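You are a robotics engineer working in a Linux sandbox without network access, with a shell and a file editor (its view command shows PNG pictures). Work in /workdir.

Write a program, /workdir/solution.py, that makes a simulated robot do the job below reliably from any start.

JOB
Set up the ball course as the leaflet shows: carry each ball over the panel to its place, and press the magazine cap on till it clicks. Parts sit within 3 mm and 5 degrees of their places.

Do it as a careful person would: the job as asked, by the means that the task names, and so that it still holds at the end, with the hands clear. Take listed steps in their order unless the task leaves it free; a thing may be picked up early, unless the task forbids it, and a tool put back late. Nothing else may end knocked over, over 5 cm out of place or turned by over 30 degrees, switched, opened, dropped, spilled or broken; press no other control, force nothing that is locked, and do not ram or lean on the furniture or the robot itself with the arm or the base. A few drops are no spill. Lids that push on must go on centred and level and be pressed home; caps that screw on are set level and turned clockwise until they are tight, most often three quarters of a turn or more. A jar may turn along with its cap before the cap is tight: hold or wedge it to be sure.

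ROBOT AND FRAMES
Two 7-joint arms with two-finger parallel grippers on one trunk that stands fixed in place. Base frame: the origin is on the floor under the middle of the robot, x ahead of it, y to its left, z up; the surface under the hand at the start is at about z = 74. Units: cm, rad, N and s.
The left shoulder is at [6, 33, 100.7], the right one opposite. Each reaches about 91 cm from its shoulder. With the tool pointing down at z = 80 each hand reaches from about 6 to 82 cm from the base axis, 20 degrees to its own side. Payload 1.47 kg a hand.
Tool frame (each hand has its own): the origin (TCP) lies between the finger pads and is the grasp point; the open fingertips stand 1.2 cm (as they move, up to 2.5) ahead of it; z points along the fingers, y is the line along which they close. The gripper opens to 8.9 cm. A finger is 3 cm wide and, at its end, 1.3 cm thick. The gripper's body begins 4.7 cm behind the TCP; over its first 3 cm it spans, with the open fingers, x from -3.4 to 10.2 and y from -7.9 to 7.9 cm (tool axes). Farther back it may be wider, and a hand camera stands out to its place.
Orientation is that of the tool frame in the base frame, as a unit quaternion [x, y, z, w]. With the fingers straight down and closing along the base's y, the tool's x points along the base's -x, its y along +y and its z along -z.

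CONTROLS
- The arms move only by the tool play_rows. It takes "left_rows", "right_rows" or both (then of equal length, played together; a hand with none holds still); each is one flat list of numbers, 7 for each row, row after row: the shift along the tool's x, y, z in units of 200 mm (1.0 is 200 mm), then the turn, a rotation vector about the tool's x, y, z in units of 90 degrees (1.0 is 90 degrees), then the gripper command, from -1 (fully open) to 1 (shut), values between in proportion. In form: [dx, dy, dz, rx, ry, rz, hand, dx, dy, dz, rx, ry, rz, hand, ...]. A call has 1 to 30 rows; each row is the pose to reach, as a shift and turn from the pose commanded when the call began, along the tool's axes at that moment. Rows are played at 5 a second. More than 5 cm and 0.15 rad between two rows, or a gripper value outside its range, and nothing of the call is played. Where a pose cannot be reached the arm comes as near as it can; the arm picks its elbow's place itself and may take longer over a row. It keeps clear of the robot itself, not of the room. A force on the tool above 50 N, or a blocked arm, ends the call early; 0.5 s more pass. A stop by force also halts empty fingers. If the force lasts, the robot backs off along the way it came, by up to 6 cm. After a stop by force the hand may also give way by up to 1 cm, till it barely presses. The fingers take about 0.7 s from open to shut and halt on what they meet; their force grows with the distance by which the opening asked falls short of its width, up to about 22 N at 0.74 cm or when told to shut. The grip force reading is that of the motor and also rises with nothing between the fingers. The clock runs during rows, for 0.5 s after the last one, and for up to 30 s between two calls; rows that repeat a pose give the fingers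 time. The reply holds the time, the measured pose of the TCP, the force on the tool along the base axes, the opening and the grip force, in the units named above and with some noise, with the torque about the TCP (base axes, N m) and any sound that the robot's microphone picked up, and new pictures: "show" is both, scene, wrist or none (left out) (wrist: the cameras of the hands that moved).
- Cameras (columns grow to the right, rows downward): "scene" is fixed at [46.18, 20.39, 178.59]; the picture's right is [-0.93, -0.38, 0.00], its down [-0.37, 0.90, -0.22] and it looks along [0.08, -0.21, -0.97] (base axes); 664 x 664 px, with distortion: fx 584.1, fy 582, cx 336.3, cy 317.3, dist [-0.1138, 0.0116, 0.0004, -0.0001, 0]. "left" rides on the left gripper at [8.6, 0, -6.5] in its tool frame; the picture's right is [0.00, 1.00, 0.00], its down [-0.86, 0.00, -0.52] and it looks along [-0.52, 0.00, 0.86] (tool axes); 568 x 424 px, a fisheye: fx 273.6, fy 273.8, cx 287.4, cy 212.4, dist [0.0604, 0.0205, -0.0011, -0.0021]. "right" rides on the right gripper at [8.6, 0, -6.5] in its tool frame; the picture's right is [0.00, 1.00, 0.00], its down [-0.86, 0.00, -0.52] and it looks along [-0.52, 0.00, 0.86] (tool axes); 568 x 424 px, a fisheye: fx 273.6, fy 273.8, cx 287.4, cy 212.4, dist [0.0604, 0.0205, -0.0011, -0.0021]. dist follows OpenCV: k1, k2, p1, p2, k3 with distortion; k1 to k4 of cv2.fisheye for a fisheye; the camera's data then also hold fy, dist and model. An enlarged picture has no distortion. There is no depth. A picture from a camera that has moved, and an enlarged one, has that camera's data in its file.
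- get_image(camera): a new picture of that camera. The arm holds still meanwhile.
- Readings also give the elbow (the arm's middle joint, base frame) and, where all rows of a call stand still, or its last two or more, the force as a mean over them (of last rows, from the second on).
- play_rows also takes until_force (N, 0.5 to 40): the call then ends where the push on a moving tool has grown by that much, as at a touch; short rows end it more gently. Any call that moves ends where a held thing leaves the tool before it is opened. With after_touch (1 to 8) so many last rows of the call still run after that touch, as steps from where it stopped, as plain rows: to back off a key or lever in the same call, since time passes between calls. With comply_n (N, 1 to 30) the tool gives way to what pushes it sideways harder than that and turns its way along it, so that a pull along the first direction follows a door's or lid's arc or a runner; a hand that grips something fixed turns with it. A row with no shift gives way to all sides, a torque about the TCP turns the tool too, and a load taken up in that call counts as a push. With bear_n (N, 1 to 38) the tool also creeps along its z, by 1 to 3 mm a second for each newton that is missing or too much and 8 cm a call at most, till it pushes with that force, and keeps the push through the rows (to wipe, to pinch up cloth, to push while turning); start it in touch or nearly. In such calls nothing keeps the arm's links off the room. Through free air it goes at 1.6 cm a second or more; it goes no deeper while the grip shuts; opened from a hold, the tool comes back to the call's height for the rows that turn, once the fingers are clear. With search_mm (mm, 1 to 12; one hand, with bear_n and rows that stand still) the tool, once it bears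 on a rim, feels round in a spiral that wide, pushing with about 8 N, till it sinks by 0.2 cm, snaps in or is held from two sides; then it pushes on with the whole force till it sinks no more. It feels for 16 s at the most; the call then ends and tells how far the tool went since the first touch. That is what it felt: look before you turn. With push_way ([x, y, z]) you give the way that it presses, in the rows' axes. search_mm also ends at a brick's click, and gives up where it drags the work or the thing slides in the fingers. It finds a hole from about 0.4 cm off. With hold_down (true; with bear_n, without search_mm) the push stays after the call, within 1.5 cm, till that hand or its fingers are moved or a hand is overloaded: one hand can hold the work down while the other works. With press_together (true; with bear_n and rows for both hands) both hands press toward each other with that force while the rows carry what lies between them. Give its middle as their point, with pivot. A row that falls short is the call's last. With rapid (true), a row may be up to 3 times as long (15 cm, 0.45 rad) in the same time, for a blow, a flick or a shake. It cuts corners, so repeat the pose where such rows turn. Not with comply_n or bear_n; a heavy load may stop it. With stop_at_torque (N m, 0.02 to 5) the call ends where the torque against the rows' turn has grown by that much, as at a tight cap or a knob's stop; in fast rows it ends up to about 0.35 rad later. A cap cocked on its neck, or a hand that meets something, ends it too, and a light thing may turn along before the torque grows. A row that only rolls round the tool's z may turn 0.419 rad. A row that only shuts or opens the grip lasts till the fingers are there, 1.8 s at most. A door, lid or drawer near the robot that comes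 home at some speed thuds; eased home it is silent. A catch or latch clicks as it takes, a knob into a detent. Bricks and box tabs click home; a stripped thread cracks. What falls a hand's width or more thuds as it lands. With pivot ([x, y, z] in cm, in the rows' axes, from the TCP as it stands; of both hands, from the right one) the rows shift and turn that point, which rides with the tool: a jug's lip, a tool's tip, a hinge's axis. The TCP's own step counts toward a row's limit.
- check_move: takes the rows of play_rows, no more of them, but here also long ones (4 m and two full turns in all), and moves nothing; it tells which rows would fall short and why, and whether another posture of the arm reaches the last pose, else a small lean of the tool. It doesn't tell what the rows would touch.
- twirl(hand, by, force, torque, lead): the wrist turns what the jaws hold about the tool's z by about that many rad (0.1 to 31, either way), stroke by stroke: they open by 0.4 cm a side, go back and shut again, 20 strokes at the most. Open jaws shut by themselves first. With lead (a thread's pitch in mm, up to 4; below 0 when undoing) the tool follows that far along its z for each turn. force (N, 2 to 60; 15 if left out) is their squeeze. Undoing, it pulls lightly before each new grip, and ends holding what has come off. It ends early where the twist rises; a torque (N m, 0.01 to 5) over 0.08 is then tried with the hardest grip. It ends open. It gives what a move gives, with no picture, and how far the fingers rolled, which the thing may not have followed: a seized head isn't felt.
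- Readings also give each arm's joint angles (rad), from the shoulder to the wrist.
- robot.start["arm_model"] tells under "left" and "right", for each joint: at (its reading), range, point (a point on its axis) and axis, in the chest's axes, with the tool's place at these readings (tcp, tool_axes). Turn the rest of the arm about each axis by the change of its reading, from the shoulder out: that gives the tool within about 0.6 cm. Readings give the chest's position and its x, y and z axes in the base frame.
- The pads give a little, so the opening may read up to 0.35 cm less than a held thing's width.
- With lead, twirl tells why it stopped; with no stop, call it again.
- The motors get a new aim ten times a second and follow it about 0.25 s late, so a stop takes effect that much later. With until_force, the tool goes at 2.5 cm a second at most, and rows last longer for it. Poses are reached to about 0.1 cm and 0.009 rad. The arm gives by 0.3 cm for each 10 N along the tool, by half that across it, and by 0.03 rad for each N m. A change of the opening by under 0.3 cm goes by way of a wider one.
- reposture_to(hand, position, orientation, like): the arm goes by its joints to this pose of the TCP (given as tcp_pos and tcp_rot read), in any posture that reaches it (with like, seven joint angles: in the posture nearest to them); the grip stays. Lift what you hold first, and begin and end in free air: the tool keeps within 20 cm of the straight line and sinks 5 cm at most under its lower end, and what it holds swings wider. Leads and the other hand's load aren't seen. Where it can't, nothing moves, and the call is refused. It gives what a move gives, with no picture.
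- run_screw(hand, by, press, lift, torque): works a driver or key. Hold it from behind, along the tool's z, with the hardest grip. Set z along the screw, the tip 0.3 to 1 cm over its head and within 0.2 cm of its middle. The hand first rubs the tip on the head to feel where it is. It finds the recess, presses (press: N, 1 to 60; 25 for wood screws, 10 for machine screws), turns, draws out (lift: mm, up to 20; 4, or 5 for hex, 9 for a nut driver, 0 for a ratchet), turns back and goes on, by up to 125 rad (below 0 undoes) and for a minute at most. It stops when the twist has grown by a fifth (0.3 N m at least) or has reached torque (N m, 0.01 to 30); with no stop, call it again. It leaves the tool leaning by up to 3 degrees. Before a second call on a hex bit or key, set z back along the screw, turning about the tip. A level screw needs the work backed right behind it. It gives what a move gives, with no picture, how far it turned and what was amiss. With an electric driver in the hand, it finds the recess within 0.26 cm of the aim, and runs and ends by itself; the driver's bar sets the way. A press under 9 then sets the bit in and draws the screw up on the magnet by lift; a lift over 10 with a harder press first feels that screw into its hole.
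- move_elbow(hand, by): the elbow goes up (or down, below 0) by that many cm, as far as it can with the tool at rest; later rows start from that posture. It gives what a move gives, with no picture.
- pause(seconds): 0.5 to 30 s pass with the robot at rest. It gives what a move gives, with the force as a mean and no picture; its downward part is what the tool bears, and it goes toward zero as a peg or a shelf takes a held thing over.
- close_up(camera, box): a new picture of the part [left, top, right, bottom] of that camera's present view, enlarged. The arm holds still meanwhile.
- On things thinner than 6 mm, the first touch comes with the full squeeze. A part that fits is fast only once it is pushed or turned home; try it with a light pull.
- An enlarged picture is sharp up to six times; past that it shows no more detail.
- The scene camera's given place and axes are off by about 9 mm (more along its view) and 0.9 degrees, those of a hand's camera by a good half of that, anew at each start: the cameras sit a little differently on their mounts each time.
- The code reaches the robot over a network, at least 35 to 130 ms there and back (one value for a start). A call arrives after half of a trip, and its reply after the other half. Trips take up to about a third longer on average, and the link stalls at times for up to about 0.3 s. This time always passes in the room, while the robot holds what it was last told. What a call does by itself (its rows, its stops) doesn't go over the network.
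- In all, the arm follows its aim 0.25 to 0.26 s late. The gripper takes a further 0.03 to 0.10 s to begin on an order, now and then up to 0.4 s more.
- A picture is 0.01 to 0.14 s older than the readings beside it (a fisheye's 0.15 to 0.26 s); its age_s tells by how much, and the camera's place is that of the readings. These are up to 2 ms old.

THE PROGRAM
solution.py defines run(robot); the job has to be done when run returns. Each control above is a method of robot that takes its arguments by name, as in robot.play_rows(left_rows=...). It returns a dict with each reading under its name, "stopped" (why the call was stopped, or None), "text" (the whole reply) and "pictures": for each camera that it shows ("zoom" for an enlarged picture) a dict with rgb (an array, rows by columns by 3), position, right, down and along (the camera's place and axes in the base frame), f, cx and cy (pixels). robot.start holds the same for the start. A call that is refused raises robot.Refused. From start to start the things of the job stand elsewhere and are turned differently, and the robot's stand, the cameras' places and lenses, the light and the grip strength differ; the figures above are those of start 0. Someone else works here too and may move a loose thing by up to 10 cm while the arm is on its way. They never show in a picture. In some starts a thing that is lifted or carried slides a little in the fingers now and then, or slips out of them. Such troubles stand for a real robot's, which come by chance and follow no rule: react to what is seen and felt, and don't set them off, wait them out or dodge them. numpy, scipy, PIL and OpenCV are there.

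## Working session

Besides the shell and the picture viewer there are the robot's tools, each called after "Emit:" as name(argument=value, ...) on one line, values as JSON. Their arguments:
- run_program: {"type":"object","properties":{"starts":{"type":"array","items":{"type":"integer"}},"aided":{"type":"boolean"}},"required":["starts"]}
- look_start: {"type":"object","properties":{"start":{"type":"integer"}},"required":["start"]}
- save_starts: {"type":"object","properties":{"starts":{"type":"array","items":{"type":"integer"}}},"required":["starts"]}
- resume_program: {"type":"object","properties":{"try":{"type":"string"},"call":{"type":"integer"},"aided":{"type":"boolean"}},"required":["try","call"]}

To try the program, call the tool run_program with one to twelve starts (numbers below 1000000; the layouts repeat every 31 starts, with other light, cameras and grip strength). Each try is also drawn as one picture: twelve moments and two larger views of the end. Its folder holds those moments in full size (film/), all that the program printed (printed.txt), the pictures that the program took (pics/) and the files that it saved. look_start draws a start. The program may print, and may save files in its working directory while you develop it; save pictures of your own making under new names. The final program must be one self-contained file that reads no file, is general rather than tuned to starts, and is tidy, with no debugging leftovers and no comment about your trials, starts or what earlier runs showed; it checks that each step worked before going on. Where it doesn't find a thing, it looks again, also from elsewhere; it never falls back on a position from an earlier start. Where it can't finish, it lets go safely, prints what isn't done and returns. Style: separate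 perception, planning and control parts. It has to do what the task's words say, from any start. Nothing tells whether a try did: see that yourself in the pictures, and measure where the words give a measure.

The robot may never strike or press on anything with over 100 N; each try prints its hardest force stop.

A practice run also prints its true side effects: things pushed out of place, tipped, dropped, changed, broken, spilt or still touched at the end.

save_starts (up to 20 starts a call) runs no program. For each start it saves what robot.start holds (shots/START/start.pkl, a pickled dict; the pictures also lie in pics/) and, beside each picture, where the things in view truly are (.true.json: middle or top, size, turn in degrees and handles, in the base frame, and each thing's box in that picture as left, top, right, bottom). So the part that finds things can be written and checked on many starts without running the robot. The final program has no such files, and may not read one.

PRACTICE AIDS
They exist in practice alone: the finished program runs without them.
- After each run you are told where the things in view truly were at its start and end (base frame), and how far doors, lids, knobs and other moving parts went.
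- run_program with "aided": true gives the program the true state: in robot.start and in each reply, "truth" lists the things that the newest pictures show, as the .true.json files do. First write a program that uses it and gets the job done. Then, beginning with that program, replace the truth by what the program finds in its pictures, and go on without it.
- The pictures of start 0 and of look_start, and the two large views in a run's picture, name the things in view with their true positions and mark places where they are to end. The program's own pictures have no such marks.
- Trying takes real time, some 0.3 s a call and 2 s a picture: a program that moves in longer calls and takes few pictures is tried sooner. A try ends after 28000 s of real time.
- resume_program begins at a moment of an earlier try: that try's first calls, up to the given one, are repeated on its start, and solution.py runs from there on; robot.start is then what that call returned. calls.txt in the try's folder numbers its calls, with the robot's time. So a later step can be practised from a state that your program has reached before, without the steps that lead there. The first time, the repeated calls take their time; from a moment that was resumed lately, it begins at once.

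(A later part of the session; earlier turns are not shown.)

```bash
cd /workdir; ls; wc -l src/*.py dev/*.py; cat build.sh; ls runs | tail -20
```

```text
build.sh
dev
pics
runs
shots
solution.py
src
start0
v
   221 src/a_head.py
   238 src/b_things.py
   289 src/c_views.py
   150 src/d_find.py
    82 src/e_kin.py
   206 src/f_plan.py
   100 src/g_control.py
   363 src/h_job.py
    52 dev/common.py
    23 dev/e1.py
    26 dev/e2.py
    19 dev/e3.py
    40 dev/e4.py
   109 dev/e5.py
    18 dev/e6.py
    83 dev/fit0.py
    34 dev/layouts.py
    87 dev/lib0.py
    30 dev/m1.py
    22 dev/m2.py
    39 dev/m3.py
    37 dev/m4.py
    14 dev/m5.py
    16 dev/mont.py
    46 dev/rec.py
    11 dev/t1.py
    11 dev/t2.py
    13 dev/t3.py
    39 dev/t4.py
    23 dev/t5.py
    13 dev/t6.py
    15 dev/t7.py
  2469 total
#!/bin/sh
cd /workdir
if [ "$1" = final ]; then cat src/[a-z]_*.py > solution.py; else cat src/[a-z]_*.py dev/rec.py > solution.py; fi
python3 -c "import ast;ast.parse(open('solution.py').read())"
007_start5
008_start31
008_start36
008_start44
008_start48
009_start62
009_start63
009_start64
009_start65
009_start66
009_start67
009_start68
009_start69
009_start70
009_start71
009_start72
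010_start102
011_start102
012_start93
012_start94
```

```bash
cd /workdir; cat src/a_head.py src/b_things.py
```

```text
"""Sets up the ball course shown on the leaflet with a two-armed robot.

The file has five parts: geometry, perception, planning, control and the job itself.
Lengths are in cm, forces in N and angles in degrees unless a name says otherwise.
"""
import itertools
from functools import cached_property
from typing import NamedTuple

import cv2
import numpy as np
from scipy.linalg import block_diag
from scipy.spatial.transform import Rotation

# ======================================================================================
# Geometry
# ======================================================================================

X, Y, Z = np.eye(3)
TABLE = 74.0


def unit(v):
    v = np.asarray(v, float)
    return v / np.maximum(np.linalg.norm(v, axis=-1, keepdims=True), 1e-12)


def turn(axis, degrees):
    return Rotation.from_rotvec(np.radians(degrees) * np.asarray(axis, float)).as_matrix()


def rotvec(matrix):
    return Rotation.from_matrix(matrix).as_rotvec()


def from_rotvec(vector):
    return Rotation.from_rotvec(vector).as_matrix()


def angle_between(a, b):
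    return float(np.degrees(np.arccos(np.clip(unit(a) @ unit(b), -1, 1))))


def aligning(a, b):
    """The smallest rotation that takes direction a to direction b."""
    axis = np.cross(a, b)
    return turn(unit(axis if np.linalg.norm(axis) > 1e-9 else np.cross(a, [0.6, 0.8, 0.1])), angle_between(a, b))


def azimuth(v):
    return float(np.degrees(np.arctan2(v[1], v[0])))


def wrap(degrees, period=360.0):
    return (degrees + period / 2) % period - period / 2


def ramp(x, low, high):
    return np.clip((x - low) / (high - low), 0, 1)


class Pose:
    """A position p and a rotation R. Calling it takes points from its own frame outward."""

    def __init__(self, p=(0, 0, 0), R=np.eye(3)):
        self.p, self.R = np.array(p, float), np.array(R, float)

    def __call__(self, points):
        return np.asarray(points, float) @ self.R.T + self.p

    def __matmul__(self, other):
        return Pose(self(other.p), self.R @ other.R)

    def inverse(self):
        return Pose(-self.p @ self.R, self.R.T)

    def shifted(self, shift):
        return Pose(self.p + shift, self.R)

    def near(self, other, cm, degrees):
        return np.linalg.norm(self.p - other.p) < cm and np.linalg.norm(rotvec(self.R.T @ other.R)) < np.radians(degrees)

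    @property
    def axis(self):
        return self.R[:, 2]


class Solids(NamedTuple):
    """A union of boxes, cylinders and spheres; `curved` marks the axes along which each is round."""
    centre: np.ndarray
    axes: np.ndarray
    half: np.ndarray
    curved: np.ndarray

    def placed(self, pose):
        return Solids(pose(self.centre), pose.R @ self.axes, self.half, self.curved)

    def _local(self, points):
        return np.matmul(points[None] - self.centre[:, None], self.axes)

    def distance(self, points):
        """Signed distance from each point to the nearest surface."""
        p, curved = self._local(points), self.curved[:, None]
        radial = np.sqrt((p * p * curved).sum(-1)) - self.half[:, :1]
        radial[~self.curved[:, 0]] = -np.inf
        q = np.concatenate([np.where(curved, -np.inf, abs(p) - self.half[:, None]), radial[..., None]], -1)
        return (np.linalg.norm(np.maximum(q, 0), axis=-1) + np.minimum(q.max(-1), 0)).min(0)

    def hides(self, points, eye, grow=-0.04):
        """Tells for each point whether a solid lies between it and the eye."""
        o = self._local(points)
        d = self._local(eye[None]) - o + 1e-9
        half, curved = self.half[:, None] + grow, self.curved[:, None]
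        near, far = (-half - o) / d, (half - o) / d
        enter, leave = np.minimum(near, far).max(-1), np.maximum(near, far).min(-1)
        a, b = (d * d * curved).sum(-1) + 1e-12, (o * d * curved).sum(-1)
        root = np.sqrt(np.maximum(b * b - a * ((o * o * curved).sum(-1) - half[..., 0] ** 2), 0))
        enter, leave = np.maximum(enter, (-b - root) / a), np.minimum(leave, (-b + root) / a)
        return ((enter < leave) & (leave > 0) & (enter < 1)).any(0)

    def bounds(self):
        """The lowest and the highest corner of a box round them all."""
        spans = self.axes * self.half[:, None]
        extent = (abs(spans) * ~self.curved[:, None]).sum(-1) + np.linalg.norm(spans * self.curved[:, None], axis=-1)
        return (self.centre - extent).min(0), (self.centre + extent).max(0)

    def skin(self, spacing):
        """Points spread over the surfaces."""
        points = []
        for centre, axes, half, curved in zip(*self):
            steps = [np.linspace(-1, 1, int(np.ceil(2 * h / spacing)) + 1) for h in half]
            grid = np.stack(np.meshgrid(*steps), -1).reshape(-1, 3)
            grid = grid[abs(grid).max(1) > 0.999]
            if curved.any():
                grid[:, curved] = unit(grid[:, curved]) * abs(grid[:, curved]).max(1, keepdims=True)
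            points.append(grid * half @ axes.T + centre)
        return np.vstack(points)


def join(parts):
    """Joins named tuples of arrays field by field."""
    parts = list(parts)
    return type(parts[0])(*map(np.concatenate, zip(*parts)))


def box(x, y, z, curved=(False, False, False)):
    """A box given by its extent (from, to) along each axis."""
    extent = np.array([x, y, z], float)
    return Solids(extent.mean(1)[None], np.eye(3)[None], np.ptp(extent, axis=1)[None] / 2, np.array([curved]))


def cylinder(radius, z, at=(0, 0)):
    return box((at[0] - radius, at[0] + radius), (at[1] - radius, at[1] + radius), z, (True, True, False))


def sphere(radius):
    return box(*[(-radius, radius)] * 3, (True, True, True))


class Outline(NamedTuple):
    """Points on the edges of a thing, with the way the colour changes on leaving it (zero: any way)."""
    point: np.ndarray
    tangent: np.ndarray
    outward: np.ndarray
    change: np.ndarray

    def where(self, keep):
        return Outline(*(field[keep] for field in self))


LEAVING = {None: (0, 0, 0), "white": (-1, -1, -1), "black": (1, 1, 1), "blue": (1, 0, -1), "red": (-2, 1, 1),
           "green": (1, -2, 1), "orange": (-1, 0, 1), "yellow": (-1, -1, 2), "tinted": (0, 1, 2)}


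def outline(point, tangent, outward, colour):
    fields = (point, tangent, outward, unit(LEAVING[colour]))
    return Outline(*(np.broadcast_to(np.asarray(f, float), np.shape(point)) for f in fields))


def spokes(count):
    a = np.linspace(0, 2 * np.pi, count, endpoint=False)
    return np.column_stack([np.cos(a), np.sin(a), 0 * a])


def ring(radius, centre, colour=None, out=1, up=0, count=40):
    radial = spokes(count)
    return outline(centre + radius * radial, np.cross(Z, radial), out * radial + up * Z, colour)


def line(a, b, count, outward=Z, colour=None):
    a, b = np.array(a, float), np.array(b, float)
    return outline(a + np.outer((np.arange(count) + 0.5) / count, b - a), unit(b - a), outward, colour)


def flanks(radius, z, eye, colour=None, count=14):
    """The two sides of a cylinder about the z axis as the eye sees them."""
    toward = unit(eye * [1, 1, 0])
    cos = min(radius / max(np.hypot(*eye[:2]), 1e-6), 1.0)
    sides = [cos * toward + s * np.sqrt(1 - cos * cos) * np.cross(Z, toward) for s in (-1, 1)]
    edges = join(line(radius * n + z[0] * Z, radius * n + z[1] * Z, count, n, colour) for n in sides)
    return edges.where(np.full(2 * count, cos < 0.8))


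def end_silhouette(radius, z, up, eye, colour=None, count=40):
    """The part of a cylinder's end circle (up: 1 the top, -1 the foot) that borders on the background."""
    edges, radial = ring(radius, z * Z, colour, 1, up, count), spokes(count)
    sight = eye - edges.point
    return edges.where(((sight * radial).sum(1) > 0) != (up * sight[:, 2] > 0))


def box_silhouette(solid, eye, colour=None, spacing=0.5):
    centre, axes, half = solid.centre[0], solid.axes[0], solid.half[0]
    eye, edges = (eye - centre) @ axes, []
    for i, s, t in itertools.product(range(3), (-1, 1), (-1, 1)):
        j, k = (i + 1) % 3, (i + 2) % 3
        if (s * eye[j] > half[j]) != (t * eye[k] > half[k]):
            middle, along = centre + s * half[j] * axes[:, j] + t * half[k] * axes[:, k], half[i] * axes[:, i]
            count = max(3, int(2 * half[i] / spacing))
            edges.append(line(middle - along, middle + along, count, s * axes[:, j] + t * axes[:, k], colour))
    return join(edges)


# The things. Each has its origin in the middle of its foot (a ball: at its centre) and its z axis up.

class Thing:
    """A loose thing, as perception and planning know it.

    `solids` is the room it takes, `cover` the part that hides its own edges, `marks` a list of
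    (colour, weight, points) that tell it from its surroundings, and `rests` the ways it can lie on a level.
    """
    cover = None
    rests = [[Pose()]]
    reaches = (0.4, 0.25, 0.15, 0.1)
    trials = 3

    @cached_property
    def skin(self):
        return self.solids.skin(0.7 if self.solids.half.max() < 20 and self is not BINDER else 1.5)

    def __repr__(self):
        return self.name


class Panel(Thing):
    """The fixed base of the course: x runs from its blue front strip to the back, y to the magazine's end."""
    name = "panel"
    TOP, SOCKET_DEPTH = 3.0, 2.2
    TUBE_MOUTH = np.array([0, 11.5, TOP + 2.8])
    NEAR_MOUTH = np.array([-4, -11, TOP + 2.6])
    FAR_MOUTH = np.array([4, -11, TOP + 2.6])
    GUIDE_MOUTH = np.array([0, 0, TOP + 4.0])
    BASE = box((-8, 8), (-17.4, 17.4), (0, TOP))
    SLATS = np.arange(-16, 17, 2.0)
    solids = join([BASE, box((-6, 6), (-19.3, 19.3), (0, 0.6)),
                   cylinder(3.08, (TOP, TUBE_MOUTH[2]), TUBE_MOUTH),
                   cylinder(1.37, (TOP, NEAR_MOUTH[2]), NEAR_MOUTH), cylinder(1.37, (TOP, FAR_MOUTH[2]), FAR_MOUTH),
                   box((-7.16, -5.26), (-0.98, 0.98), (TOP, GUIDE_MOUTH[2])),
                   box((5.26, 7.16), (-0.98, 0.98), (TOP, GUIDE_MOUTH[2]))])
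    cover = solids

    def outline(self, eye):
        edges = [ring(3.08, self.TUBE_MOUTH, count=60), ring(2.53, self.TUBE_MOUTH, count=60)]
        edges += [ring(r, mouth, count=30) for mouth in (self.NEAR_MOUTH, self.FAR_MOUTH) for r in (1.37, 0.98)]
        top = self.GUIDE_MOUTH[2]
        for s in (-1, 1):
            edges.append(line((7.16 * s, -0.8, top), (7.16 * s, 0.8, top), 10))
            for t in (-1, 1):
                edges.append(line((7.0 * s, 0.98 * t, top), (5.4 * s, 0.98 * t, top), 6))
                edges.append(line((5.26 * s, 0.6 * t, top), (5.26 * s, 0.9 * t, top), 3))
        for y in self.SLATS:
            away = 1 if y > eye[1] else -1
            edges.append(line((-7.4, y + 0.75 * away, self.TOP), (7.8, y + 0.75 * away, self.TOP), 8, away * Y, "white"))
            edges.append(line((-7.63, y - 0.6, self.TOP), (-7.63, y + 0.6, self.TOP), 3, X, "blue"))
            edges.append(line((7.97, y - 0.6, self.TOP), (7.97, y + 0.6, self.TOP), 2))
        return join(edges)

    def brightness(self, x, y):
        """How light the top is at the given places, against the table."""
        grey = np.ones_like(x)
        on = (abs(x) < 8) & (abs(y) < 17.4)
        grey[on & ((abs(wrap(y, 2.0)) > 0.75) | (abs(y) > 16.75))] = 0.2
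        grey[on & (x < -7.63)] = 0.5
        grey[np.hypot(abs(x) - 4, y - self.FAR_MOUTH[1]) < 2.1] = 0.2
        grey[np.hypot(x, y - self.TUBE_MOUTH[1]) < 3.2] = 1.0
        return grey



def turned(rest, period=360, step=10):
    return [Pose(R=turn(Z, yaw)) @ rest for yaw in range(0, period, step)]


def on_axis(heights):
    return np.outer(heights, Z)


def grid(x, y, z):
    return np.array(list(itertools.product(x, y, z)), float)


class Ball(Thing):
    RADIUS, width = 1.9, 3.8
    solids = sphere(RADIUS)
    rests = [[Pose(RADIUS * Z)]]

    def __init__(self, colour):
        self.name, self.colour = colour + " ball", colour
        self.marks = [(colour, 1, np.vstack([0 * Z, 1.1 * spokes(8)])), (colour, -1, 3.2 * spokes(12))]

    def outline(self, eye):
        share, facing = self.RADIUS / np.linalg.norm(eye), aligning(Z, eye)
        edges = ring(self.RADIUS * np.sqrt(1 - share ** 2), self.RADIUS * share * Z, self.colour, count=48)
        return edges._replace(**{key: getattr(edges, key) @ facing.T for key in ("point", "tangent", "outward")})


class Cap(Thing):
    name = "cap"
    RADIUS, HEIGHT, SKIRT, width = 2.75, 1.8, 0.8, 5.5
    solids = cylinder(RADIUS, (0, HEIGHT))
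    marks = [("blue", 1, np.vstack([0 * Z, 2 * spokes(10)]) + Z), ("blue", -1, 4.2 * spokes(12) + Z)]

    def outline(self, eye):
        return join([end_silhouette(self.RADIUS - 0.05, self.HEIGHT - 0.05, 1, eye, "blue", 60),
                     end_silhouette(self.RADIUS, 0.05, -1, eye, "blue", 60), flanks(self.RADIUS, (0.3, 1.5), eye, "blue", 4)])


class Tube(Thing):
    name = "tube"
    RADIUS, HEIGHT, BAND, width = 2.34, 12.2, (10.2, 11.0), 4.68
    solids = cylinder(RADIUS, (0, HEIGHT))
    marks = [("azure", 1.0, RADIUS * spokes(16) + 10.6 * Z), ("beige", 0.7, on_axis(np.arange(2, 9))),
             ("beige", -0.5, np.vstack([5.5 * spokes(8) + 3 * Z, 5.5 * spokes(8) + 7 * Z])), ("azure", -0.5, on_axis([3, 5]))]

    def outline(self, eye):
        return join([ring(self.RADIUS + 0.02, self.BAND[0] * Z, "blue", 0, -1), ring(self.RADIUS + 0.02, self.BAND[1] * Z, "blue", 0, 1),
                     flanks(self.RADIUS, (0.5, 9.8), eye, "tinted"), end_silhouette(self.RADIUS, 0, -1, eye, "tinted"),
                     end_silhouette(self.RADIUS, self.HEIGHT, 1, eye, "tinted")])


class Stand(Thing):
    STEM, CUP, HOLLOW, CUP_HEIGHT, width = 0.79, 2.1, 1.3, 1.2, 4.2
    trials = 12

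    def __init__(self, name, height, cup_colour):
        self.name, self.height, self.neck, self.cup_colour = name, height, height - self.CUP_HEIGHT, cup_colour
        self.solids = self.cover = join([cylinder(self.STEM, (0, self.neck)), cylinder(self.CUP, (self.neck, height))])
        stem, cup = np.arange(0.5, self.neck - 0.9), 1.5 * spokes(8) + (height - 0.6) * Z
        self.marks = [("azure", 1.5, on_axis(stem)), ("azure", -1, np.vstack([2.2 * spokes(8) + 2 * Z, on_axis([-1.5, height + 1])])),
                      (cup_colour, 0.4, cup)]
        lean = 90 - np.degrees(np.arctan2(self.CUP - self.STEM, self.neck))
        self.rests = [[Pose()], turned(Pose((-height / 2, 0, self.STEM * np.sin(np.radians(lean))), turn(Y, lean)))]

    def outline(self, eye):
        colour = "white" if self.cup_colour == "white" else None
        return join([ring(self.CUP, self.height * Z, count=48), ring(self.HOLLOW, self.height * Z, count=24),
                     end_silhouette(self.CUP, self.neck, -1, eye), flanks(self.CUP, (self.neck + 0.2, self.height - 0.2), eye, colour, 3),
                     flanks(self.STEM, (0.3, self.neck - 0.2), eye, "blue", int(3 * self.neck)),
                     end_silhouette(self.STEM, 0.03, -1, eye, "blue", 20)])


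class Plate(Thing):
    name = "hurdle plate"
    HEIGHT, width = 8.5, 0.6
    solids = box((-6, 6), (-0.3, 0.3), (0, HEIGHT))
    marks = [("yellow", 1, grid(np.arange(-5, 5.1, 2), [0], [2, 4, 5.5, 8.2])),
             ("yellow", -1, np.vstack([grid([-8, 8], [0], [4, 8]), grid([-4, 0, 4], [-5, 5], [8])]))]
    rests = [turned(Pose(0.8 * Z), 180, 6)]

    def outline(self, eye):
        tops = [line((-6, 0.3 * s, self.HEIGHT), (6, 0.3 * s, self.HEIGHT), 24, s * Y - Z, "white") for s in (-1, 1) if s * eye[1] > 1]
        return join([box_silhouette(self.solids, eye, "yellow"), *tops])


class PartsRack(Thing):
    name = "parts rack"
    BASE = box((-13, 13), (-3, 3), (0, 0.8))
    SOCKETS, SLOT = (-10.0, -3.5), Pose((7, 0, 0.8))
    solids = join([BASE, box((3, 11), (-1.1, 1.1), (0, 2.2)), *(cylinder(1.45, (0, 2.6), (x, 0)) for x in SOCKETS)])
    cover = solids
    marks = [("grey", 1, grid(np.arange(-12, 12.1, 3), [-2.2, 2.2], [0.5])),
             ("grey", -1, np.vstack([grid(np.arange(-12, 12.1, 4), [-4.5, 4.5], [0.5]), grid([-14.5, 14.5], [-2, 0, 2], [0.5])]))]
    rests = [turned(Pose(), 360, 4)]
    reaches = (1.0, 0.6, 0.3, 0.15)

    def outline(self, eye):
        return join([box_silhouette(self.BASE, eye, "black", 1.0),
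                     *(ring(r, (x, 0, 2.6), count=20) for x in self.SOCKETS for r in (0.95, 1.4))])


class BallRack(Thing):
    name = "ball rack"
    BASE = box((-6.8, 6.8), (-10.2, 10.2), (0, 0.5))
    solids = join([BASE, *(cylinder(1.75, (0, 1.1), at) for at in grid((-3.4, 3.4), (-6.8, 0, 6.8), [0]))])
    marks = [("blue", 1, grid([-6, -2, 2, 6], [-9.4, -5, 0, 5, 9.4], [0.5])),
             ("blue", -1, np.vstack([grid([-8, 8], [-9, -3, 3, 9], [0.5]), grid([-5, 0, 5], [-11.5, 11.5], [0.5])]))]
    rests = [turned(Pose(), 180, 4)]
    reaches = (1.0, 0.6, 0.3, 0.15)

    def outline(self, eye):
        return box_silhouette(self.BASE, eye, "blue", 1.0)


class Binder(Thing):
    name = "binder"
    solids = box((-14.25, 14.25), (-3.9, 3.9), (0, 31.8))
    marks = [("blue", 1, grid([-13.5, -7, 0, 7, 13.5], [-3.3, 3.3], [0.5, 4, 10])),
             ("blue", -0.7, grid([-12, -4, 4, 12], [-5, 5], [0])), ("blue", -0.3, grid([-15.5, 15.5], [-2, 2], [0, 4]))]
    rests = [turned(Pose(), 180, 6)]
    reaches = (1.0, 0.6, 0.3, 0.15)

    def outline(self, eye):
        return box_silhouette(self.solids, eye, "blue", 1.5)


class Leaflet(Thing):
    """A card folded like a tent; its origin is the middle of the printed side's lower edge, x pointing to the back."""
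    name = "leaflet"
    LEAN, LENGTH = 27.0, 29.7
    FACE = Pose(R=turn(Y, LEAN))
    SHEET = box((0, 0.1), (-21, 21), (0, LENGTH)).placed(FACE)
    solids = join([box((0, 1), (-21, 21), (0, LENGTH)).placed(FACE), box((8, 19.3), (-21, 21), (0, 20))])
    marks = [("white", 1, FACE(grid([0], np.arange(-20, 20.1, 4), [1, 4, 8]))),
             ("white", -1, np.vstack([grid([-1.5], np.arange(-20, 20.1, 5), [0]), FACE(grid([0], [-22.5, 22.5], [1, 4, 8]))]))]
    rests = [turned(Pose(), 360, 4)]
    reaches = (1.0, 0.6, 0.3, 0.15)

    def outline(self, eye):
        return box_silhouette(self.SHEET, eye, "white", 1.5)


PANEL, PLATE, TUBE, CAP = Panel(), Plate(), Tube(), Cap()
SHORT_STAND, TALL_STAND = Stand("short stand", 6.8, "grey"), Stand("tall stand", 10.8, "white")
BLACK, WHITE, RED, ORANGE, GREEN = (Ball(colour) for colour in ("black", "white", "red", "orange", "green"))
PARTS = (PLATE, TUBE, TALL_STAND, SHORT_STAND, CAP, BLACK, WHITE, RED, ORANGE, GREEN)
PARTS_RACK, BALL_RACK, LEAFLET, BINDER = PartsRack(), BallRack(), Leaflet(), Binder()

# The gripper, in the tool frame.

OPEN = 8.9
CAMERA_MOUNT = Pose((8.62, 0, -6.46), [[0, -0.856, -0.517], [1, 0, 0], [0, -0.517, 0.856]])
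HAND_BODY = join([box((-3.2, 3.2), (-5.1, 5.1), (-15.5, -4.7)), box((-0.8, 0.8), (-8.7, 8.7), (-9, -4.7)),
                  box((-5.6, -3.2), (-1.8, 1.8), (-12, -8.3)), box((7.4, 11.2), (-1.5, 1.5), (-10.2, -6)),
                  box((3.2, 7.4), (-0.8, 0.8), (-13, -9.5)), cylinder(4.6, (-29, -15.5))])


def tip_reach(opening):
    """How far the fingertips stand ahead of the TCP; the linkage swings them forward as they close."""
    return float(np.sqrt(5.5 ** 2 - (opening / 2 - 0.9) ** 2) - 3.0)


def fingers(opening):
    tip, gap, parts = tip_reach(opening), opening / 2, []
    for s in (-1, 1):
        parts += [box((-1.55, 1.55), (s * gap, s * (gap + 0.7)), (tip - 4.2, tip)),
                  box((-0.9, 0.9), (s * gap, s * (gap + 1.3)), (tip - 4.2, tip - 0.5)),
                  box((-1.2, 1.2), (s * gap, s * (gap + 2.0)), (tip - 5.0, tip - 3.9)),
                  box((-1.2, 1.2), (s * gap, s * (gap + 3.3)), (tip - 7.4, tip - 5.0))]
    return join(parts)
```

```bash
cd /workdir; cat src/c_views.py src/d_find.py
```

```text
# ======================================================================================
# Perception
# ======================================================================================

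class Camera:
    """What is learnt about one camera: how it sits on its mount, and how its data differ from the arm's."""

    def __init__(self, name):
        self.name = name
        self.fault = Pose()
        self.offsets = []
        self.table_colour = None

    def note(self, given, tool):
        expected = tool @ CAMERA_MOUNT
        self.offsets.append(np.r_[expected.p - given.p, rotvec(expected.R @ given.R.T)])

    def true_pose(self, given):
        if self.offsets:
            offset = np.mean(self.offsets, axis=0)
            given = Pose(given.p + offset[:3], from_rotvec(offset[3:]) @ given.R)
        return given @ self.fault


class View:
    """A picture with its camera. A hand's view also knows where that hand's fingers were."""

    def __init__(self, picture, camera, tool=None, opening=OPEN):
        self.camera, self.lens, self.rgb = camera, picture, picture["rgb"]
        axes = np.column_stack([picture["right"], picture["down"], picture["along"]])
        self.given = Pose(picture["position"], Rotation.from_matrix(axes).as_matrix())
        self.smooth = cv2.GaussianBlur(self.rgb.astype(np.float32), (0, 0), 0.7)
        self.f, self.size = picture["f"], np.array(self.rgb.shape[1::-1])
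        self.tool, self.opening, self.plain = tool, opening, picture.get("dist") is not None
        self.hand = None
        if tool is not None:
            camera.note(self.given, tool)
            self.hand = join([fingers(opening), box((-3, 3), (-8.7, 8.7), (-9, -4.7))]).placed(tool)
        self.cache = {}

    @property
    def pose(self):
        return self.camera.true_pose(self.given)

    def project(self, points):
        local = self.pose.inverse()(points)
        x, y, z = local[..., 0], local[..., 1], local[..., 2]
        k = self.lens.get("dist")
        if k is not None and self.lens["model"] == "fisheye":
            r = np.hypot(x, y) + 1e-9
            t = np.arctan2(r, z)
            scale = np.where(t < 1.25, t * np.polyval([*k[3::-1], 1], t * t), 9.0) / r
            u, v = x * scale, y * scale
        else:
            u, v = x / np.maximum(z, 1e-3), y / np.maximum(z, 1e-3)
            if k is not None:
                r2 = np.minimum(u * u + v * v, 2.0)
                scale = np.polyval([k[4], k[1], k[0], 1], r2)
                u, v = (u * scale + 2 * k[2] * u * v + k[3] * (r2 + 2 * u * u),
                        v * scale + 2 * k[3] * u * v + k[2] * (r2 + 2 * v * v))
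        return np.stack([self.lens["cx"] + self.f * u, self.lens["cy"] + self.lens.get("fy", self.f) * v], -1)

    def framed(self, pixels, margin=3):
        return ((pixels > margin) & (pixels < self.size - 1 - margin)).all(-1)

    def sees(self, points):
        seen = self.framed(self.project(points))
        return seen if self.hand is None else seen & ~self.hand.hides(points, self.pose.p, grow=0.12)

    def room_mask(self):
        """1 where the picture shows the room, 0 on its border, its dark corners and the hand's own fingers."""
        mask = np.zeros(self.rgb.shape[:2], np.uint8)
        mask[1:-1, 1:-1] = 1
        if self.lens.get("model") == "fisheye":
            rows, columns = np.indices(mask.shape)
            mask[np.hypot(columns - self.lens["cx"], rows - self.lens["cy"]) > 1.1 * self.f] = 0
        if self.hand is not None:
            for i in range(len(self.hand.centre)):
                pixels = self.project(Solids(*(field[i:i + 1] for field in self.hand)).skin(2.0))
                cv2.fillConvexPoly(mask, cv2.convexHull(np.clip(pixels, -3000, 3000).astype(np.int32)), 0)
        return cv2.erode(mask, np.ones((5, 5)))

    def slopes(self, blur):
        """The picture's change along its rows and its columns, over about that many pixels."""
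        blur = max(1, round(blur))
        if blur not in self.cache:
            soft = cv2.GaussianBlur(self.smooth, (0, 0), 0.8 * blur)
            self.cache[blur] = [cv2.Sobel(soft, -1, *order, scale=blur / 8) for order in ((1, 0), (0, 1))]
        return self.cache[blur]

    def scale_at(self, point):
        """Pixels for each cm."""
        return self.f / np.linalg.norm(point - self.pose.p)

    @staticmethod
    def sample(image, pixels):
        pixels = np.clip(pixels, -9, 9999).astype(np.float32)
        return cv2.remap(image, pixels[..., 0], pixels[..., 1], cv2.INTER_LINEAR, borderMode=cv2.BORDER_REPLICATE)

    def plan_view(self, frame, half, per_cm):
        """The picture's brightness laid out on the xy plane of a frame, and where that plane is in the picture."""
        x, y = (np.arange(-round(h * per_cm), round(h * per_cm) + 1) / per_cm for h in half)
        pixels = self.project(frame(np.stack(np.meshgrid(x, y, [0], indexing="ij"), -1)[:, :, 0]))
        blur = max(0.3, 0.4 * self.scale_at(frame.p) / per_cm)
        return self.sample(cv2.GaussianBlur(self.smooth.mean(-1), (0, 0), blur), pixels), self.framed(pixels)


class Matches(NamedTuple):
    """Edge points of a model (in its own frame) and the picture's edges that were found for them."""
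    view: View
    point: np.ndarray
    pixel: np.ndarray
    normal: np.ndarray
    tolerance: float
    sought: int


def visible_edges(thing, pose, view, blockers=None):
    """The thing's edge points that the view shows, with their pixels and the edges' normals there."""
    eye = pose.inverse()(view.pose.p)
    edges = thing.outline(eye)
    edges = edges.where(view.sees(pose(edges.point)))
    if thing.cover is not None:
        edges = edges.where(~thing.cover.hides(edges.point, eye))
    if blockers is not None:
        edges = edges.where(~blockers.hides(pose(edges.point), view.pose.p))
    pixel, ahead, outside = (view.project(pose(edges.point + 0.01 * step)) for step in (0, edges.tangent, edges.outward))
    normal = unit(ahead - pixel)[:, ::-1] * [1, -1]
    return edges, pixel, normal * np.where(((outside - pixel) * normal).sum(1) < 0, -1, 1)[:, None]


def slide_to_edges(thing, pose, views, blockers, slack, axes=(X, Y)):
    """Shifts the pose along two axes, by up to `slack` cm, till the pictures' edges lie best on the thing's.

    Returns how strong they are there, and the pose.
    """
    steps = np.arange(-slack, slack + 0.01, 0.22)
    shifts = np.array(list(itertools.product(steps, steps))) @ np.array(axes)
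    votes, voters = -1e-6 * np.linalg.norm(shifts, axis=1), 20
    for view in views:
        edges, pixel, normal = visible_edges(thing, pose, view, blockers)
        if len(pixel):
            few = slice(None, None, 1 + len(pixel) // 70)
            pixels = view.project(pose(edges.point[few])[:, None] + shifts)
            du, dv = (view.sample(slope, pixels) for slope in view.slopes(0.14 * view.scale_at(pose.p)))
            nu, nv, change = normal[few, 0, None, None], normal[few, 1, None, None], edges.change[few, None]
            across, along = nu * du + nv * dv, nu * dv - nv * du
            strength = np.where(change.any(-1), (across * change).sum(-1) - abs((along * change).sum(-1)),
                                np.linalg.norm(across, axis=-1) - np.linalg.norm(along, axis=-1))
            votes, voters = votes + np.tanh(np.maximum(strength, 0) / 5).sum(0), voters + len(strength)
    return votes.max() / voters, pose.shifted(shifts[votes.argmax()])


def match_edges(thing, pose, view, reach, blockers=None):
    """Seeks each visible edge point of the thing in the picture, up to `reach` cm across its edge."""
    edges, pixel, normal = visible_edges(thing, pose, view, blockers)
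    if not len(pixel):
        return Matches(view, edges.point, pixel, normal, 1.0, 0)
    span, along = max(2, round(reach * view.scale_at(pose.p))), normal[:, ::-1] * [1, -1]
    steps = np.arange(-span - 1, span + 1.1, 0.5)
    across = pixel[:, None] + steps[:, None] * normal[:, None]
    before, middle, after = (view.sample(view.smooth, across + s * along[:, None]) for s in (-1.5, 0, 1.5))
    profile = (before + middle + after) / 3
    slope, steps = profile[:, 2:] - profile[:, :-2], steps[1:-1]
    signed = np.einsum("nsc,nc->ns", slope, edges.change)
    strength = np.where(edges.change.any(1)[:, None], np.maximum(signed, 0), np.linalg.norm(slope, axis=-1))
    crosswise = np.linalg.norm(after - before, axis=-1)[:, 1:-1] / 3

    inner = strength[:, 1:-1]
    peak = (inner >= strength[:, :-2]) & (inner > strength[:, 2:]) & (inner > 3)
    peak &= crosswise[:, 1:-1] < 0.6 * np.linalg.norm(slope, axis=-1)[:, 1:-1]
    merit = peak * np.sqrt(inner) * np.exp(-(steps[1:-1] / span) ** 2)
    best, row = merit.argmax(1) + 1, np.arange(len(pixel))
    a, b, c = (strength[row, best + i] for i in (-1, 0, 1))
    shift = steps[best] + 0.25 * (a - c) / np.minimum(a - 2 * b + c, -1e-6)
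    found = peak.any(1)
    return Matches(view, edges.point[found], (pixel + shift[:, None] * normal)[found], normal[found],
                   max(0.5, span / 5), len(pixel))


def edge_errors(matches, pose):
    return ((matches.view.project(pose(matches.point)) - matches.pixel) * matches.normal).sum(1)


class Spread(NamedTuple):
    """How far a pose may be off: cm along and degrees about three axes."""
    shift: tuple
    swing: tuple
    axes: np.ndarray = np.eye(3)

    def stiffness(self):
        return block_diag(*(self.axes / np.square(reach) @ self.axes.T for reach in (self.shift, np.radians(self.swing))))


ON_LEVEL = Spread((1, 1, 0.001), (0.01, 0.01, 10))
STANDING = Spread((1, 1, 0.01), (0.25, 0.25, 10))
FREE = Spread((1, 1, 1), (5, 5, 5))
ON_MOUNT = Spread((0.7, 0.7, 0.7), (0.9, 0.9, 0.9))


def adjust(all_matches, pose, spread, cameras=(), rounds=4):
    """Moves the pose, and the given cameras on their mounts, till the matched edges meet."""
    start, count = pose, 6 * (1 + len(cameras))
    stiffness = block_diag(spread.stiffness(), *[ON_MOUNT.stiffness()] * len(cameras))
    for _ in range(rounds):
        moved = [np.r_[pose.p - start.p, rotvec(pose.R @ start.R.T)]]
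        moved += [np.r_[c.fault.p, rotvec(c.fault.R)] for c in cameras]
        normal_matrix, gradient = stiffness, stiffness @ np.concatenate(moved)
        for m in all_matches:
            points, eye = pose(m.point), m.view.pose
            pixels = m.view.project(points + 0.01 * np.vstack([np.zeros(3), np.eye(3)])[:, None])
            error = ((pixels[0] - m.pixel) * m.normal).sum(1) / m.tolerance
            pull = ((pixels[1:] - pixels[0]) * m.normal).sum(-1).T / (0.01 * m.tolerance)
            jacobian = np.zeros((len(points), count))
            jacobian[:, :6] = np.hstack([pull, np.cross(points - pose.p, pull)])
            if m.view.camera in cameras:
                i = 6 + 6 * cameras.index(m.view.camera)
                jacobian[:, i:i + 6] = -np.hstack([pull @ eye.R, np.cross(points - eye.p, pull) @ eye.R])
            weighted = jacobian.T / (1 + error ** 2)
            normal_matrix, gradient = normal_matrix + weighted @ jacobian, gradient + weighted @ error
        step = -np.linalg.solve(normal_matrix, gradient).reshape(-1, 6)
        pose = Pose(pose.p + step[0, :3], from_rotvec(step[0, 3:]) @ pose.R)
        for camera, s in zip(cameras, step[1:]):
            camera.fault = camera.fault @ Pose(s[:3], from_rotvec(s[3:]))
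    return pose


def fit(thing, pose, views, spread=FREE, reaches=(0.5, 0.3, 0.15, 0.08), blockers=None):
    """Refines a pose on the thing's edges. Returns it with the share of the edge points that it explains."""
    for reach in reaches:
        matches = [match_edges(thing, pose, view, reach, blockers) for view in views]
        pose = adjust(matches, pose, spread)
    explained = sum((abs(edge_errors(m, pose)) < max(1.0, 0.04 * m.view.scale_at(pose.p))).sum() for m in matches)
    return pose, explained / max(sum(m.sought for m in matches), 25)


def rough_panel(views):
    """Finds the panel to within a few cm by its stripes. Returns its pose and the share of it that shows stripes."""
    per_cm, best = 3, (None, 0.0)
    for yaw in range(-40, 41, 8):
        frame = Pose((55, 0, TABLE + Panel.TOP), turn(Z, yaw))
        stripes = 0
        for view in views:
            grey, framed = view.plan_view(frame, (40, 55), per_cm)
            grey = np.log(grey + 10)
            wave = (grey - cv2.blur(grey, (2 * per_cm, 1))) * np.exp(1j * np.pi * np.arange(grey.shape[1]) / per_cm)
            energy = np.hypot(*(cv2.GaussianBlur(part, (0, 0), 1.5 * per_cm) for part in (wave.real, wave.imag)))
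            stripes = np.maximum(stripes, ramp(energy, 0.03, 0.12) * framed)
        share = cv2.blur(stripes, (34 * per_cm + 1, 16 * per_cm + 1))
        i, j = np.unravel_index(share.argmax(), share.shape)
        if share[i, j] > best[1]:
            best = Pose(frame((i / per_cm - 40, j / per_cm - 55, -Panel.TOP)), frame.R), float(share[i, j])
    return best


def panel_in_view(view, guess):
    """The panel's pose as one uncalibrated view shows it, and how well the edges fit."""
    per_cm, slack, best = 5, 7, (-1.0, guess)
    x, y = np.meshgrid(*(np.arange(-h * per_cm, h * per_cm + 1) / per_cm for h in (10, 20)), indexing="ij")
    template = cv2.GaussianBlur(PANEL.brightness(x, y).astype(np.float32), (0, 0), 1.2)
    for yaw in np.arange(-9, 9.1, 1.5):
        frame = Pose(guess((0, 0, Panel.TOP)), guess.R @ turn(Z, yaw))
        grey, _ = view.plan_view(frame, (10 + slack, 20 + slack), per_cm)
        _, score, _, (j, i) = cv2.minMaxLoc(cv2.matchTemplate(grey, template, cv2.TM_CCOEFF_NORMED))
        if score > best[0]:
            best = score, Pose(frame((i / per_cm - slack, j / per_cm - slack, -Panel.TOP)), frame.R)
    trials = [fit(PANEL, best[1] @ Pose(slip * Y), [view], Spread((1, 1, 1), (1, 1, 3)), (0.6, 0.4, 0.25, 0.15, 0.08))
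              for slip in (0, -2, 2)]
    return max(trials, key=lambda trial: trial[1])


def calibrate(views, guess):
    """Finds the panel's pose and each camera's place on its mount from views of the panel.

    Returns the pose and the views that agree with it.
    """
    matches = []
    for view in views:
        pose, share = panel_in_view(view, guess)
        if share > 0.45:
            matches.append(match_edges(PANEL, pose, view, 0.08))
    cameras = list({m.view.camera: None for m in matches})
    pose = guess
    for tolerance in (30, 8, 2):
        pose = adjust([m._replace(tolerance=tolerance) for m in matches], pose, ON_LEVEL._replace(shift=(5, 5, 0.001)), cameras)
    pose = adjust([match_edges(PANEL, pose, m.view, 0.08) for m in matches], pose, ON_LEVEL, cameras)
    return pose, [m.view for m in matches if np.median(abs(edge_errors(m, pose))) < 1.0]



HUES = {"red": (2, 14, 0.5), "orange": (27, 11, 0.55), "yellow": (48, 11, 0.35), "green": (136, 30, 0.4),
        "azure": (203, 12, 0.2), "blue": (224, 11, 0.38)}
COLOURS = (*HUES, "black", "white", "grey", "beige")


def colour_maps(view, panel):
    """For each pixel: how well it fits each colour, judged against the table's, and lastly whether it shows the room."""
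    if "colours" not in view.cache:
        points = panel(grid(np.arange(-20, 21, 1.5), np.arange(-45, 41, 1.5), [0]))
        points = points[PANEL.solids.placed(panel).distance(points) > 2]
        points = points[view.sees(points)]
        if len(points) > 250 or view.camera.table_colour is None:
            view.camera.table_colour = np.median(view.sample(view.smooth, view.project(points)[None])[0], axis=0)
        hue, saturation, value = cv2.split(cv2.cvtColor(view.smooth / np.float32(view.camera.table_colour), cv2.COLOR_RGB2HSV))
        bright = min(1.2, 240 / view.camera.table_colour.max())
        lit, neutral = ramp(value, 0.2, 0.35), 1 - ramp(saturation, 0.15, 0.3)
        maps = [(1 - ramp(abs(wrap(hue - middle)), 0.6 * width, 1.2 * width)) * ramp(saturation, 0.6 * least, 1.2 * least) * lit
                for middle, width, least in HUES.values()]
        maps += [1 - ramp(value, 0.3, 0.45), ramp(value, 0.3 + 0.7 * bright - 0.08, bright + 0.03) * neutral,
                 ramp(value, 0.3, 0.45) * (1 - ramp(value, 0.8, 0.95)) * neutral,
                 (1 - ramp(abs(hue - 42), 15, 30)) * ramp(saturation, 0.04, 0.1) * neutral * ramp(value, 0.4, 0.55) * (1 - ramp(value, 1.0, 1.1))]
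        room = view.room_mask()
        view.cache["colours"] = (255 * np.stack([*maps, np.ones_like(hue)], -1) * room[..., None]).astype(np.uint8)
    return view.cache["colours"]


def colours_at(views, panel, points):
    """The mean fit of each colour at the points, over the views that show them."""
    total = np.zeros((*points.shape[:-1], len(COLOURS) + 1), np.float32)
    for view in views:
        u, v = np.moveaxis(np.clip(view.project(points).round(), 0, view.size - 1).astype(int), -1, 0)
        total += colour_maps(view, panel)[v, u]
    return total[..., :-1] / np.maximum(total[..., -1:], 255 * min(2, len(views)))


class Sighting(NamedTuple):
    pose: Pose
    edges: float
    colours: float

    @property
    def score(self):
        return self.edges * max(self.colours, 0.1) ** 0.5

    @property
    def sure(self):
        return self.edges > 0.62 or self.edges > 0.4 and self.colours > 0.3


class Table:
    """Where everything was last seen. A thing in a hand, or one that is lost, has no entry."""

    def __init__(self, panel, poses=()):
        self.panel, self.poses = panel, {PANEL: panel, **dict(poses)}

    def solids(self, without=()):
        return join(thing.solids.placed(pose) for thing, pose in self.poses.items() if thing not in without)

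    def levels(self, point):
        """The heights above the table at which a thing may rest there: two of them near a rack's edge."""
        for carrier in (PANEL, PARTS_RACK, BALL_RACK):
            if carrier in self.poses:
                half = carrier.BASE.half[0]
                outside = (abs(self.poses[carrier].inverse()(point)) - half)[:2].max()
                if outside < 1.0:
                    return [2 * half[2]] + [0.0] * int(outside > -1.0)
        return [0.0]

    def crowded(self, thing, pose):
        """Tells whether the thing would stick deep in another one."""
        return self.solids(without=[thing]).distance(pose(thing.solids.centre)).min() < -0.1

    def shows(self, thing, view):
        """Tells whether enough of the thing's edges would be in the view to miss it there."""
        pose = self.poses[thing]
        edges = visible_edges(thing, pose, view, self.solids(without=[thing, TUBE]))[0]
        return len(edges.point) > 0.6 * len(thing.outline(pose.inverse()(view.pose.p)).point)

    def examine(self, thing, guesses, views, slack, spread=ON_LEVEL, axes=(X, Y)):
        """Fits the thing near the best of some poses, and tells how well its edges and colours show there."""
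        blockers = self.solids(without=[thing, TUBE])
        trials = [slide_to_edges(thing, pose, views, blockers, slack, axes) for pose in guesses]
        pose, edges = fit(thing, max(trials, key=lambda trial: trial[0])[1], views, spread, thing.reaches, blockers)
        colours = sum(weight * colours_at(views, self.panel, pose(points))[:, COLOURS.index(colour)].mean()
                      for colour, weight, points in thing.marks)
        return Sighting(pose, float(edges), float(colours))

    def examine_held(self, thing, grip, view):
        """Like examine, for a thing between the fingers: it may have slid along the pads and swung about their middle."""
        tool, pads = view.tool, Pose(tip_reach(thing.width) / 2 * Z)
        swings = (0,) if isinstance(thing, Ball) else (0, -5, 5, -11, 11, -18, 18, -26, 26)
        guesses = [tool @ pads @ Pose(R=turn(Y, swing)) @ pads.inverse() @ grip for swing in swings]
        return self.examine(thing, guesses, [view], 1.54, Spread((0.5, 0.05, 0.5), (0.4, 4, 0.4), tool.R), tool.R.T[::2])


class Search:
    """Seeks things in a patch of the table: first by their colours, level by level, then by their edges."""
    STEP = 0.5

    def __init__(self, table, views, middle, half):
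        self.table, self.views, self.layers = table, views, {}
        x, y = (m + np.arange(-h, h + 0.01, self.STEP) for m, h in zip(middle, half))
        self.floor = grid(x, y, [TABLE]).reshape(len(x), len(y), 3)
        self.on_panel = PANEL.BASE.placed(table.panel).distance(self.floor.reshape(-1, 3) + Z).reshape(len(x), len(y)) < 0

    def layer(self, height):
        level = round(max(height, 0) / self.STEP)
        if level not in self.layers:
            colours = colours_at(self.views, self.table.panel, self.floor + level * self.STEP * Z)
            self.layers[level] = np.ascontiguousarray(np.moveaxis(colours, -1, 0))
        return self.layers[level]

    def colour_score(self, thing, rest):
        total, (rows, columns) = np.zeros(self.floor.shape[:2], np.float32), self.floor.shape[:2]
        for colour, weight, points in thing.marks:
            for x, y, z in rest(points):
                i, j = round(x / self.STEP), round(y / self.STEP)
                source = self.layer(z)[COLOURS.index(colour), max(i, 0):max(rows + i, 0), max(j, 0):max(columns + j, 0)]
                total[max(-i, 0):, max(-j, 0):][:source.shape[0], :source.shape[1]] += weight / len(points) * source
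        return total

    def guesses(self, thing, rests):
        """For a few places where the colours speak for the thing, the poses among these rests that suit them best."""
        scores = np.array([self.colour_score(thing, rest) * ~self.on_panel for rest in rests])
        if thing in PARTS and self.on_panel.any():
            scores += [self.colour_score(thing, rest.shifted(Panel.TOP * Z)) * self.on_panel for rest in rests]
        best, places = scores.max(0), []
        tops = np.argwhere((best >= cv2.dilate(best, np.ones((9, 9)))) & (best > max(0.1, 0.3 * best.max())))
        for i, j in sorted(tops, key=lambda at: -best[tuple(at)])[:30]:
            window = np.s_[max(i - 4, 0):i + 5, max(j - 4, 0):j + 5]
            nearby, floor = scores[(..., *window)].reshape(len(rests), -1), self.floor[window].reshape(-1, 3)
            poses = [rests[k].shifted(floor[nearby[k].argmax()]) for k in np.argsort(-nearby.max(1))[:thing.trials]]
            poses = [pose.shifted(level * Z) for pose in poses for level in self.table.levels(pose.p)]
            if len(places) < 4 and not all(self.table.crowded(thing, pose) for pose in poses):
                places.append(poses)
        return places

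    def find(self, thing, hints=()):
        """The thing's pose, or None where it does not show well enough. Hints are poses to try first."""
        best = None
        places = itertools.chain([hints] if hints else [], (poses for rests in thing.rests for poses in self.guesses(thing, rests)))
        for poses in places:
            sighting = self.table.examine(thing, poses, self.views, 2.42 if len(poses) < 6 else 1.54)
            if best is None or sighting.score > best.score:
                best = sighting
            if best.edges > 0.6 and best.colours > 0.35:
                break
        return best.pose if best and best.sure else None
```

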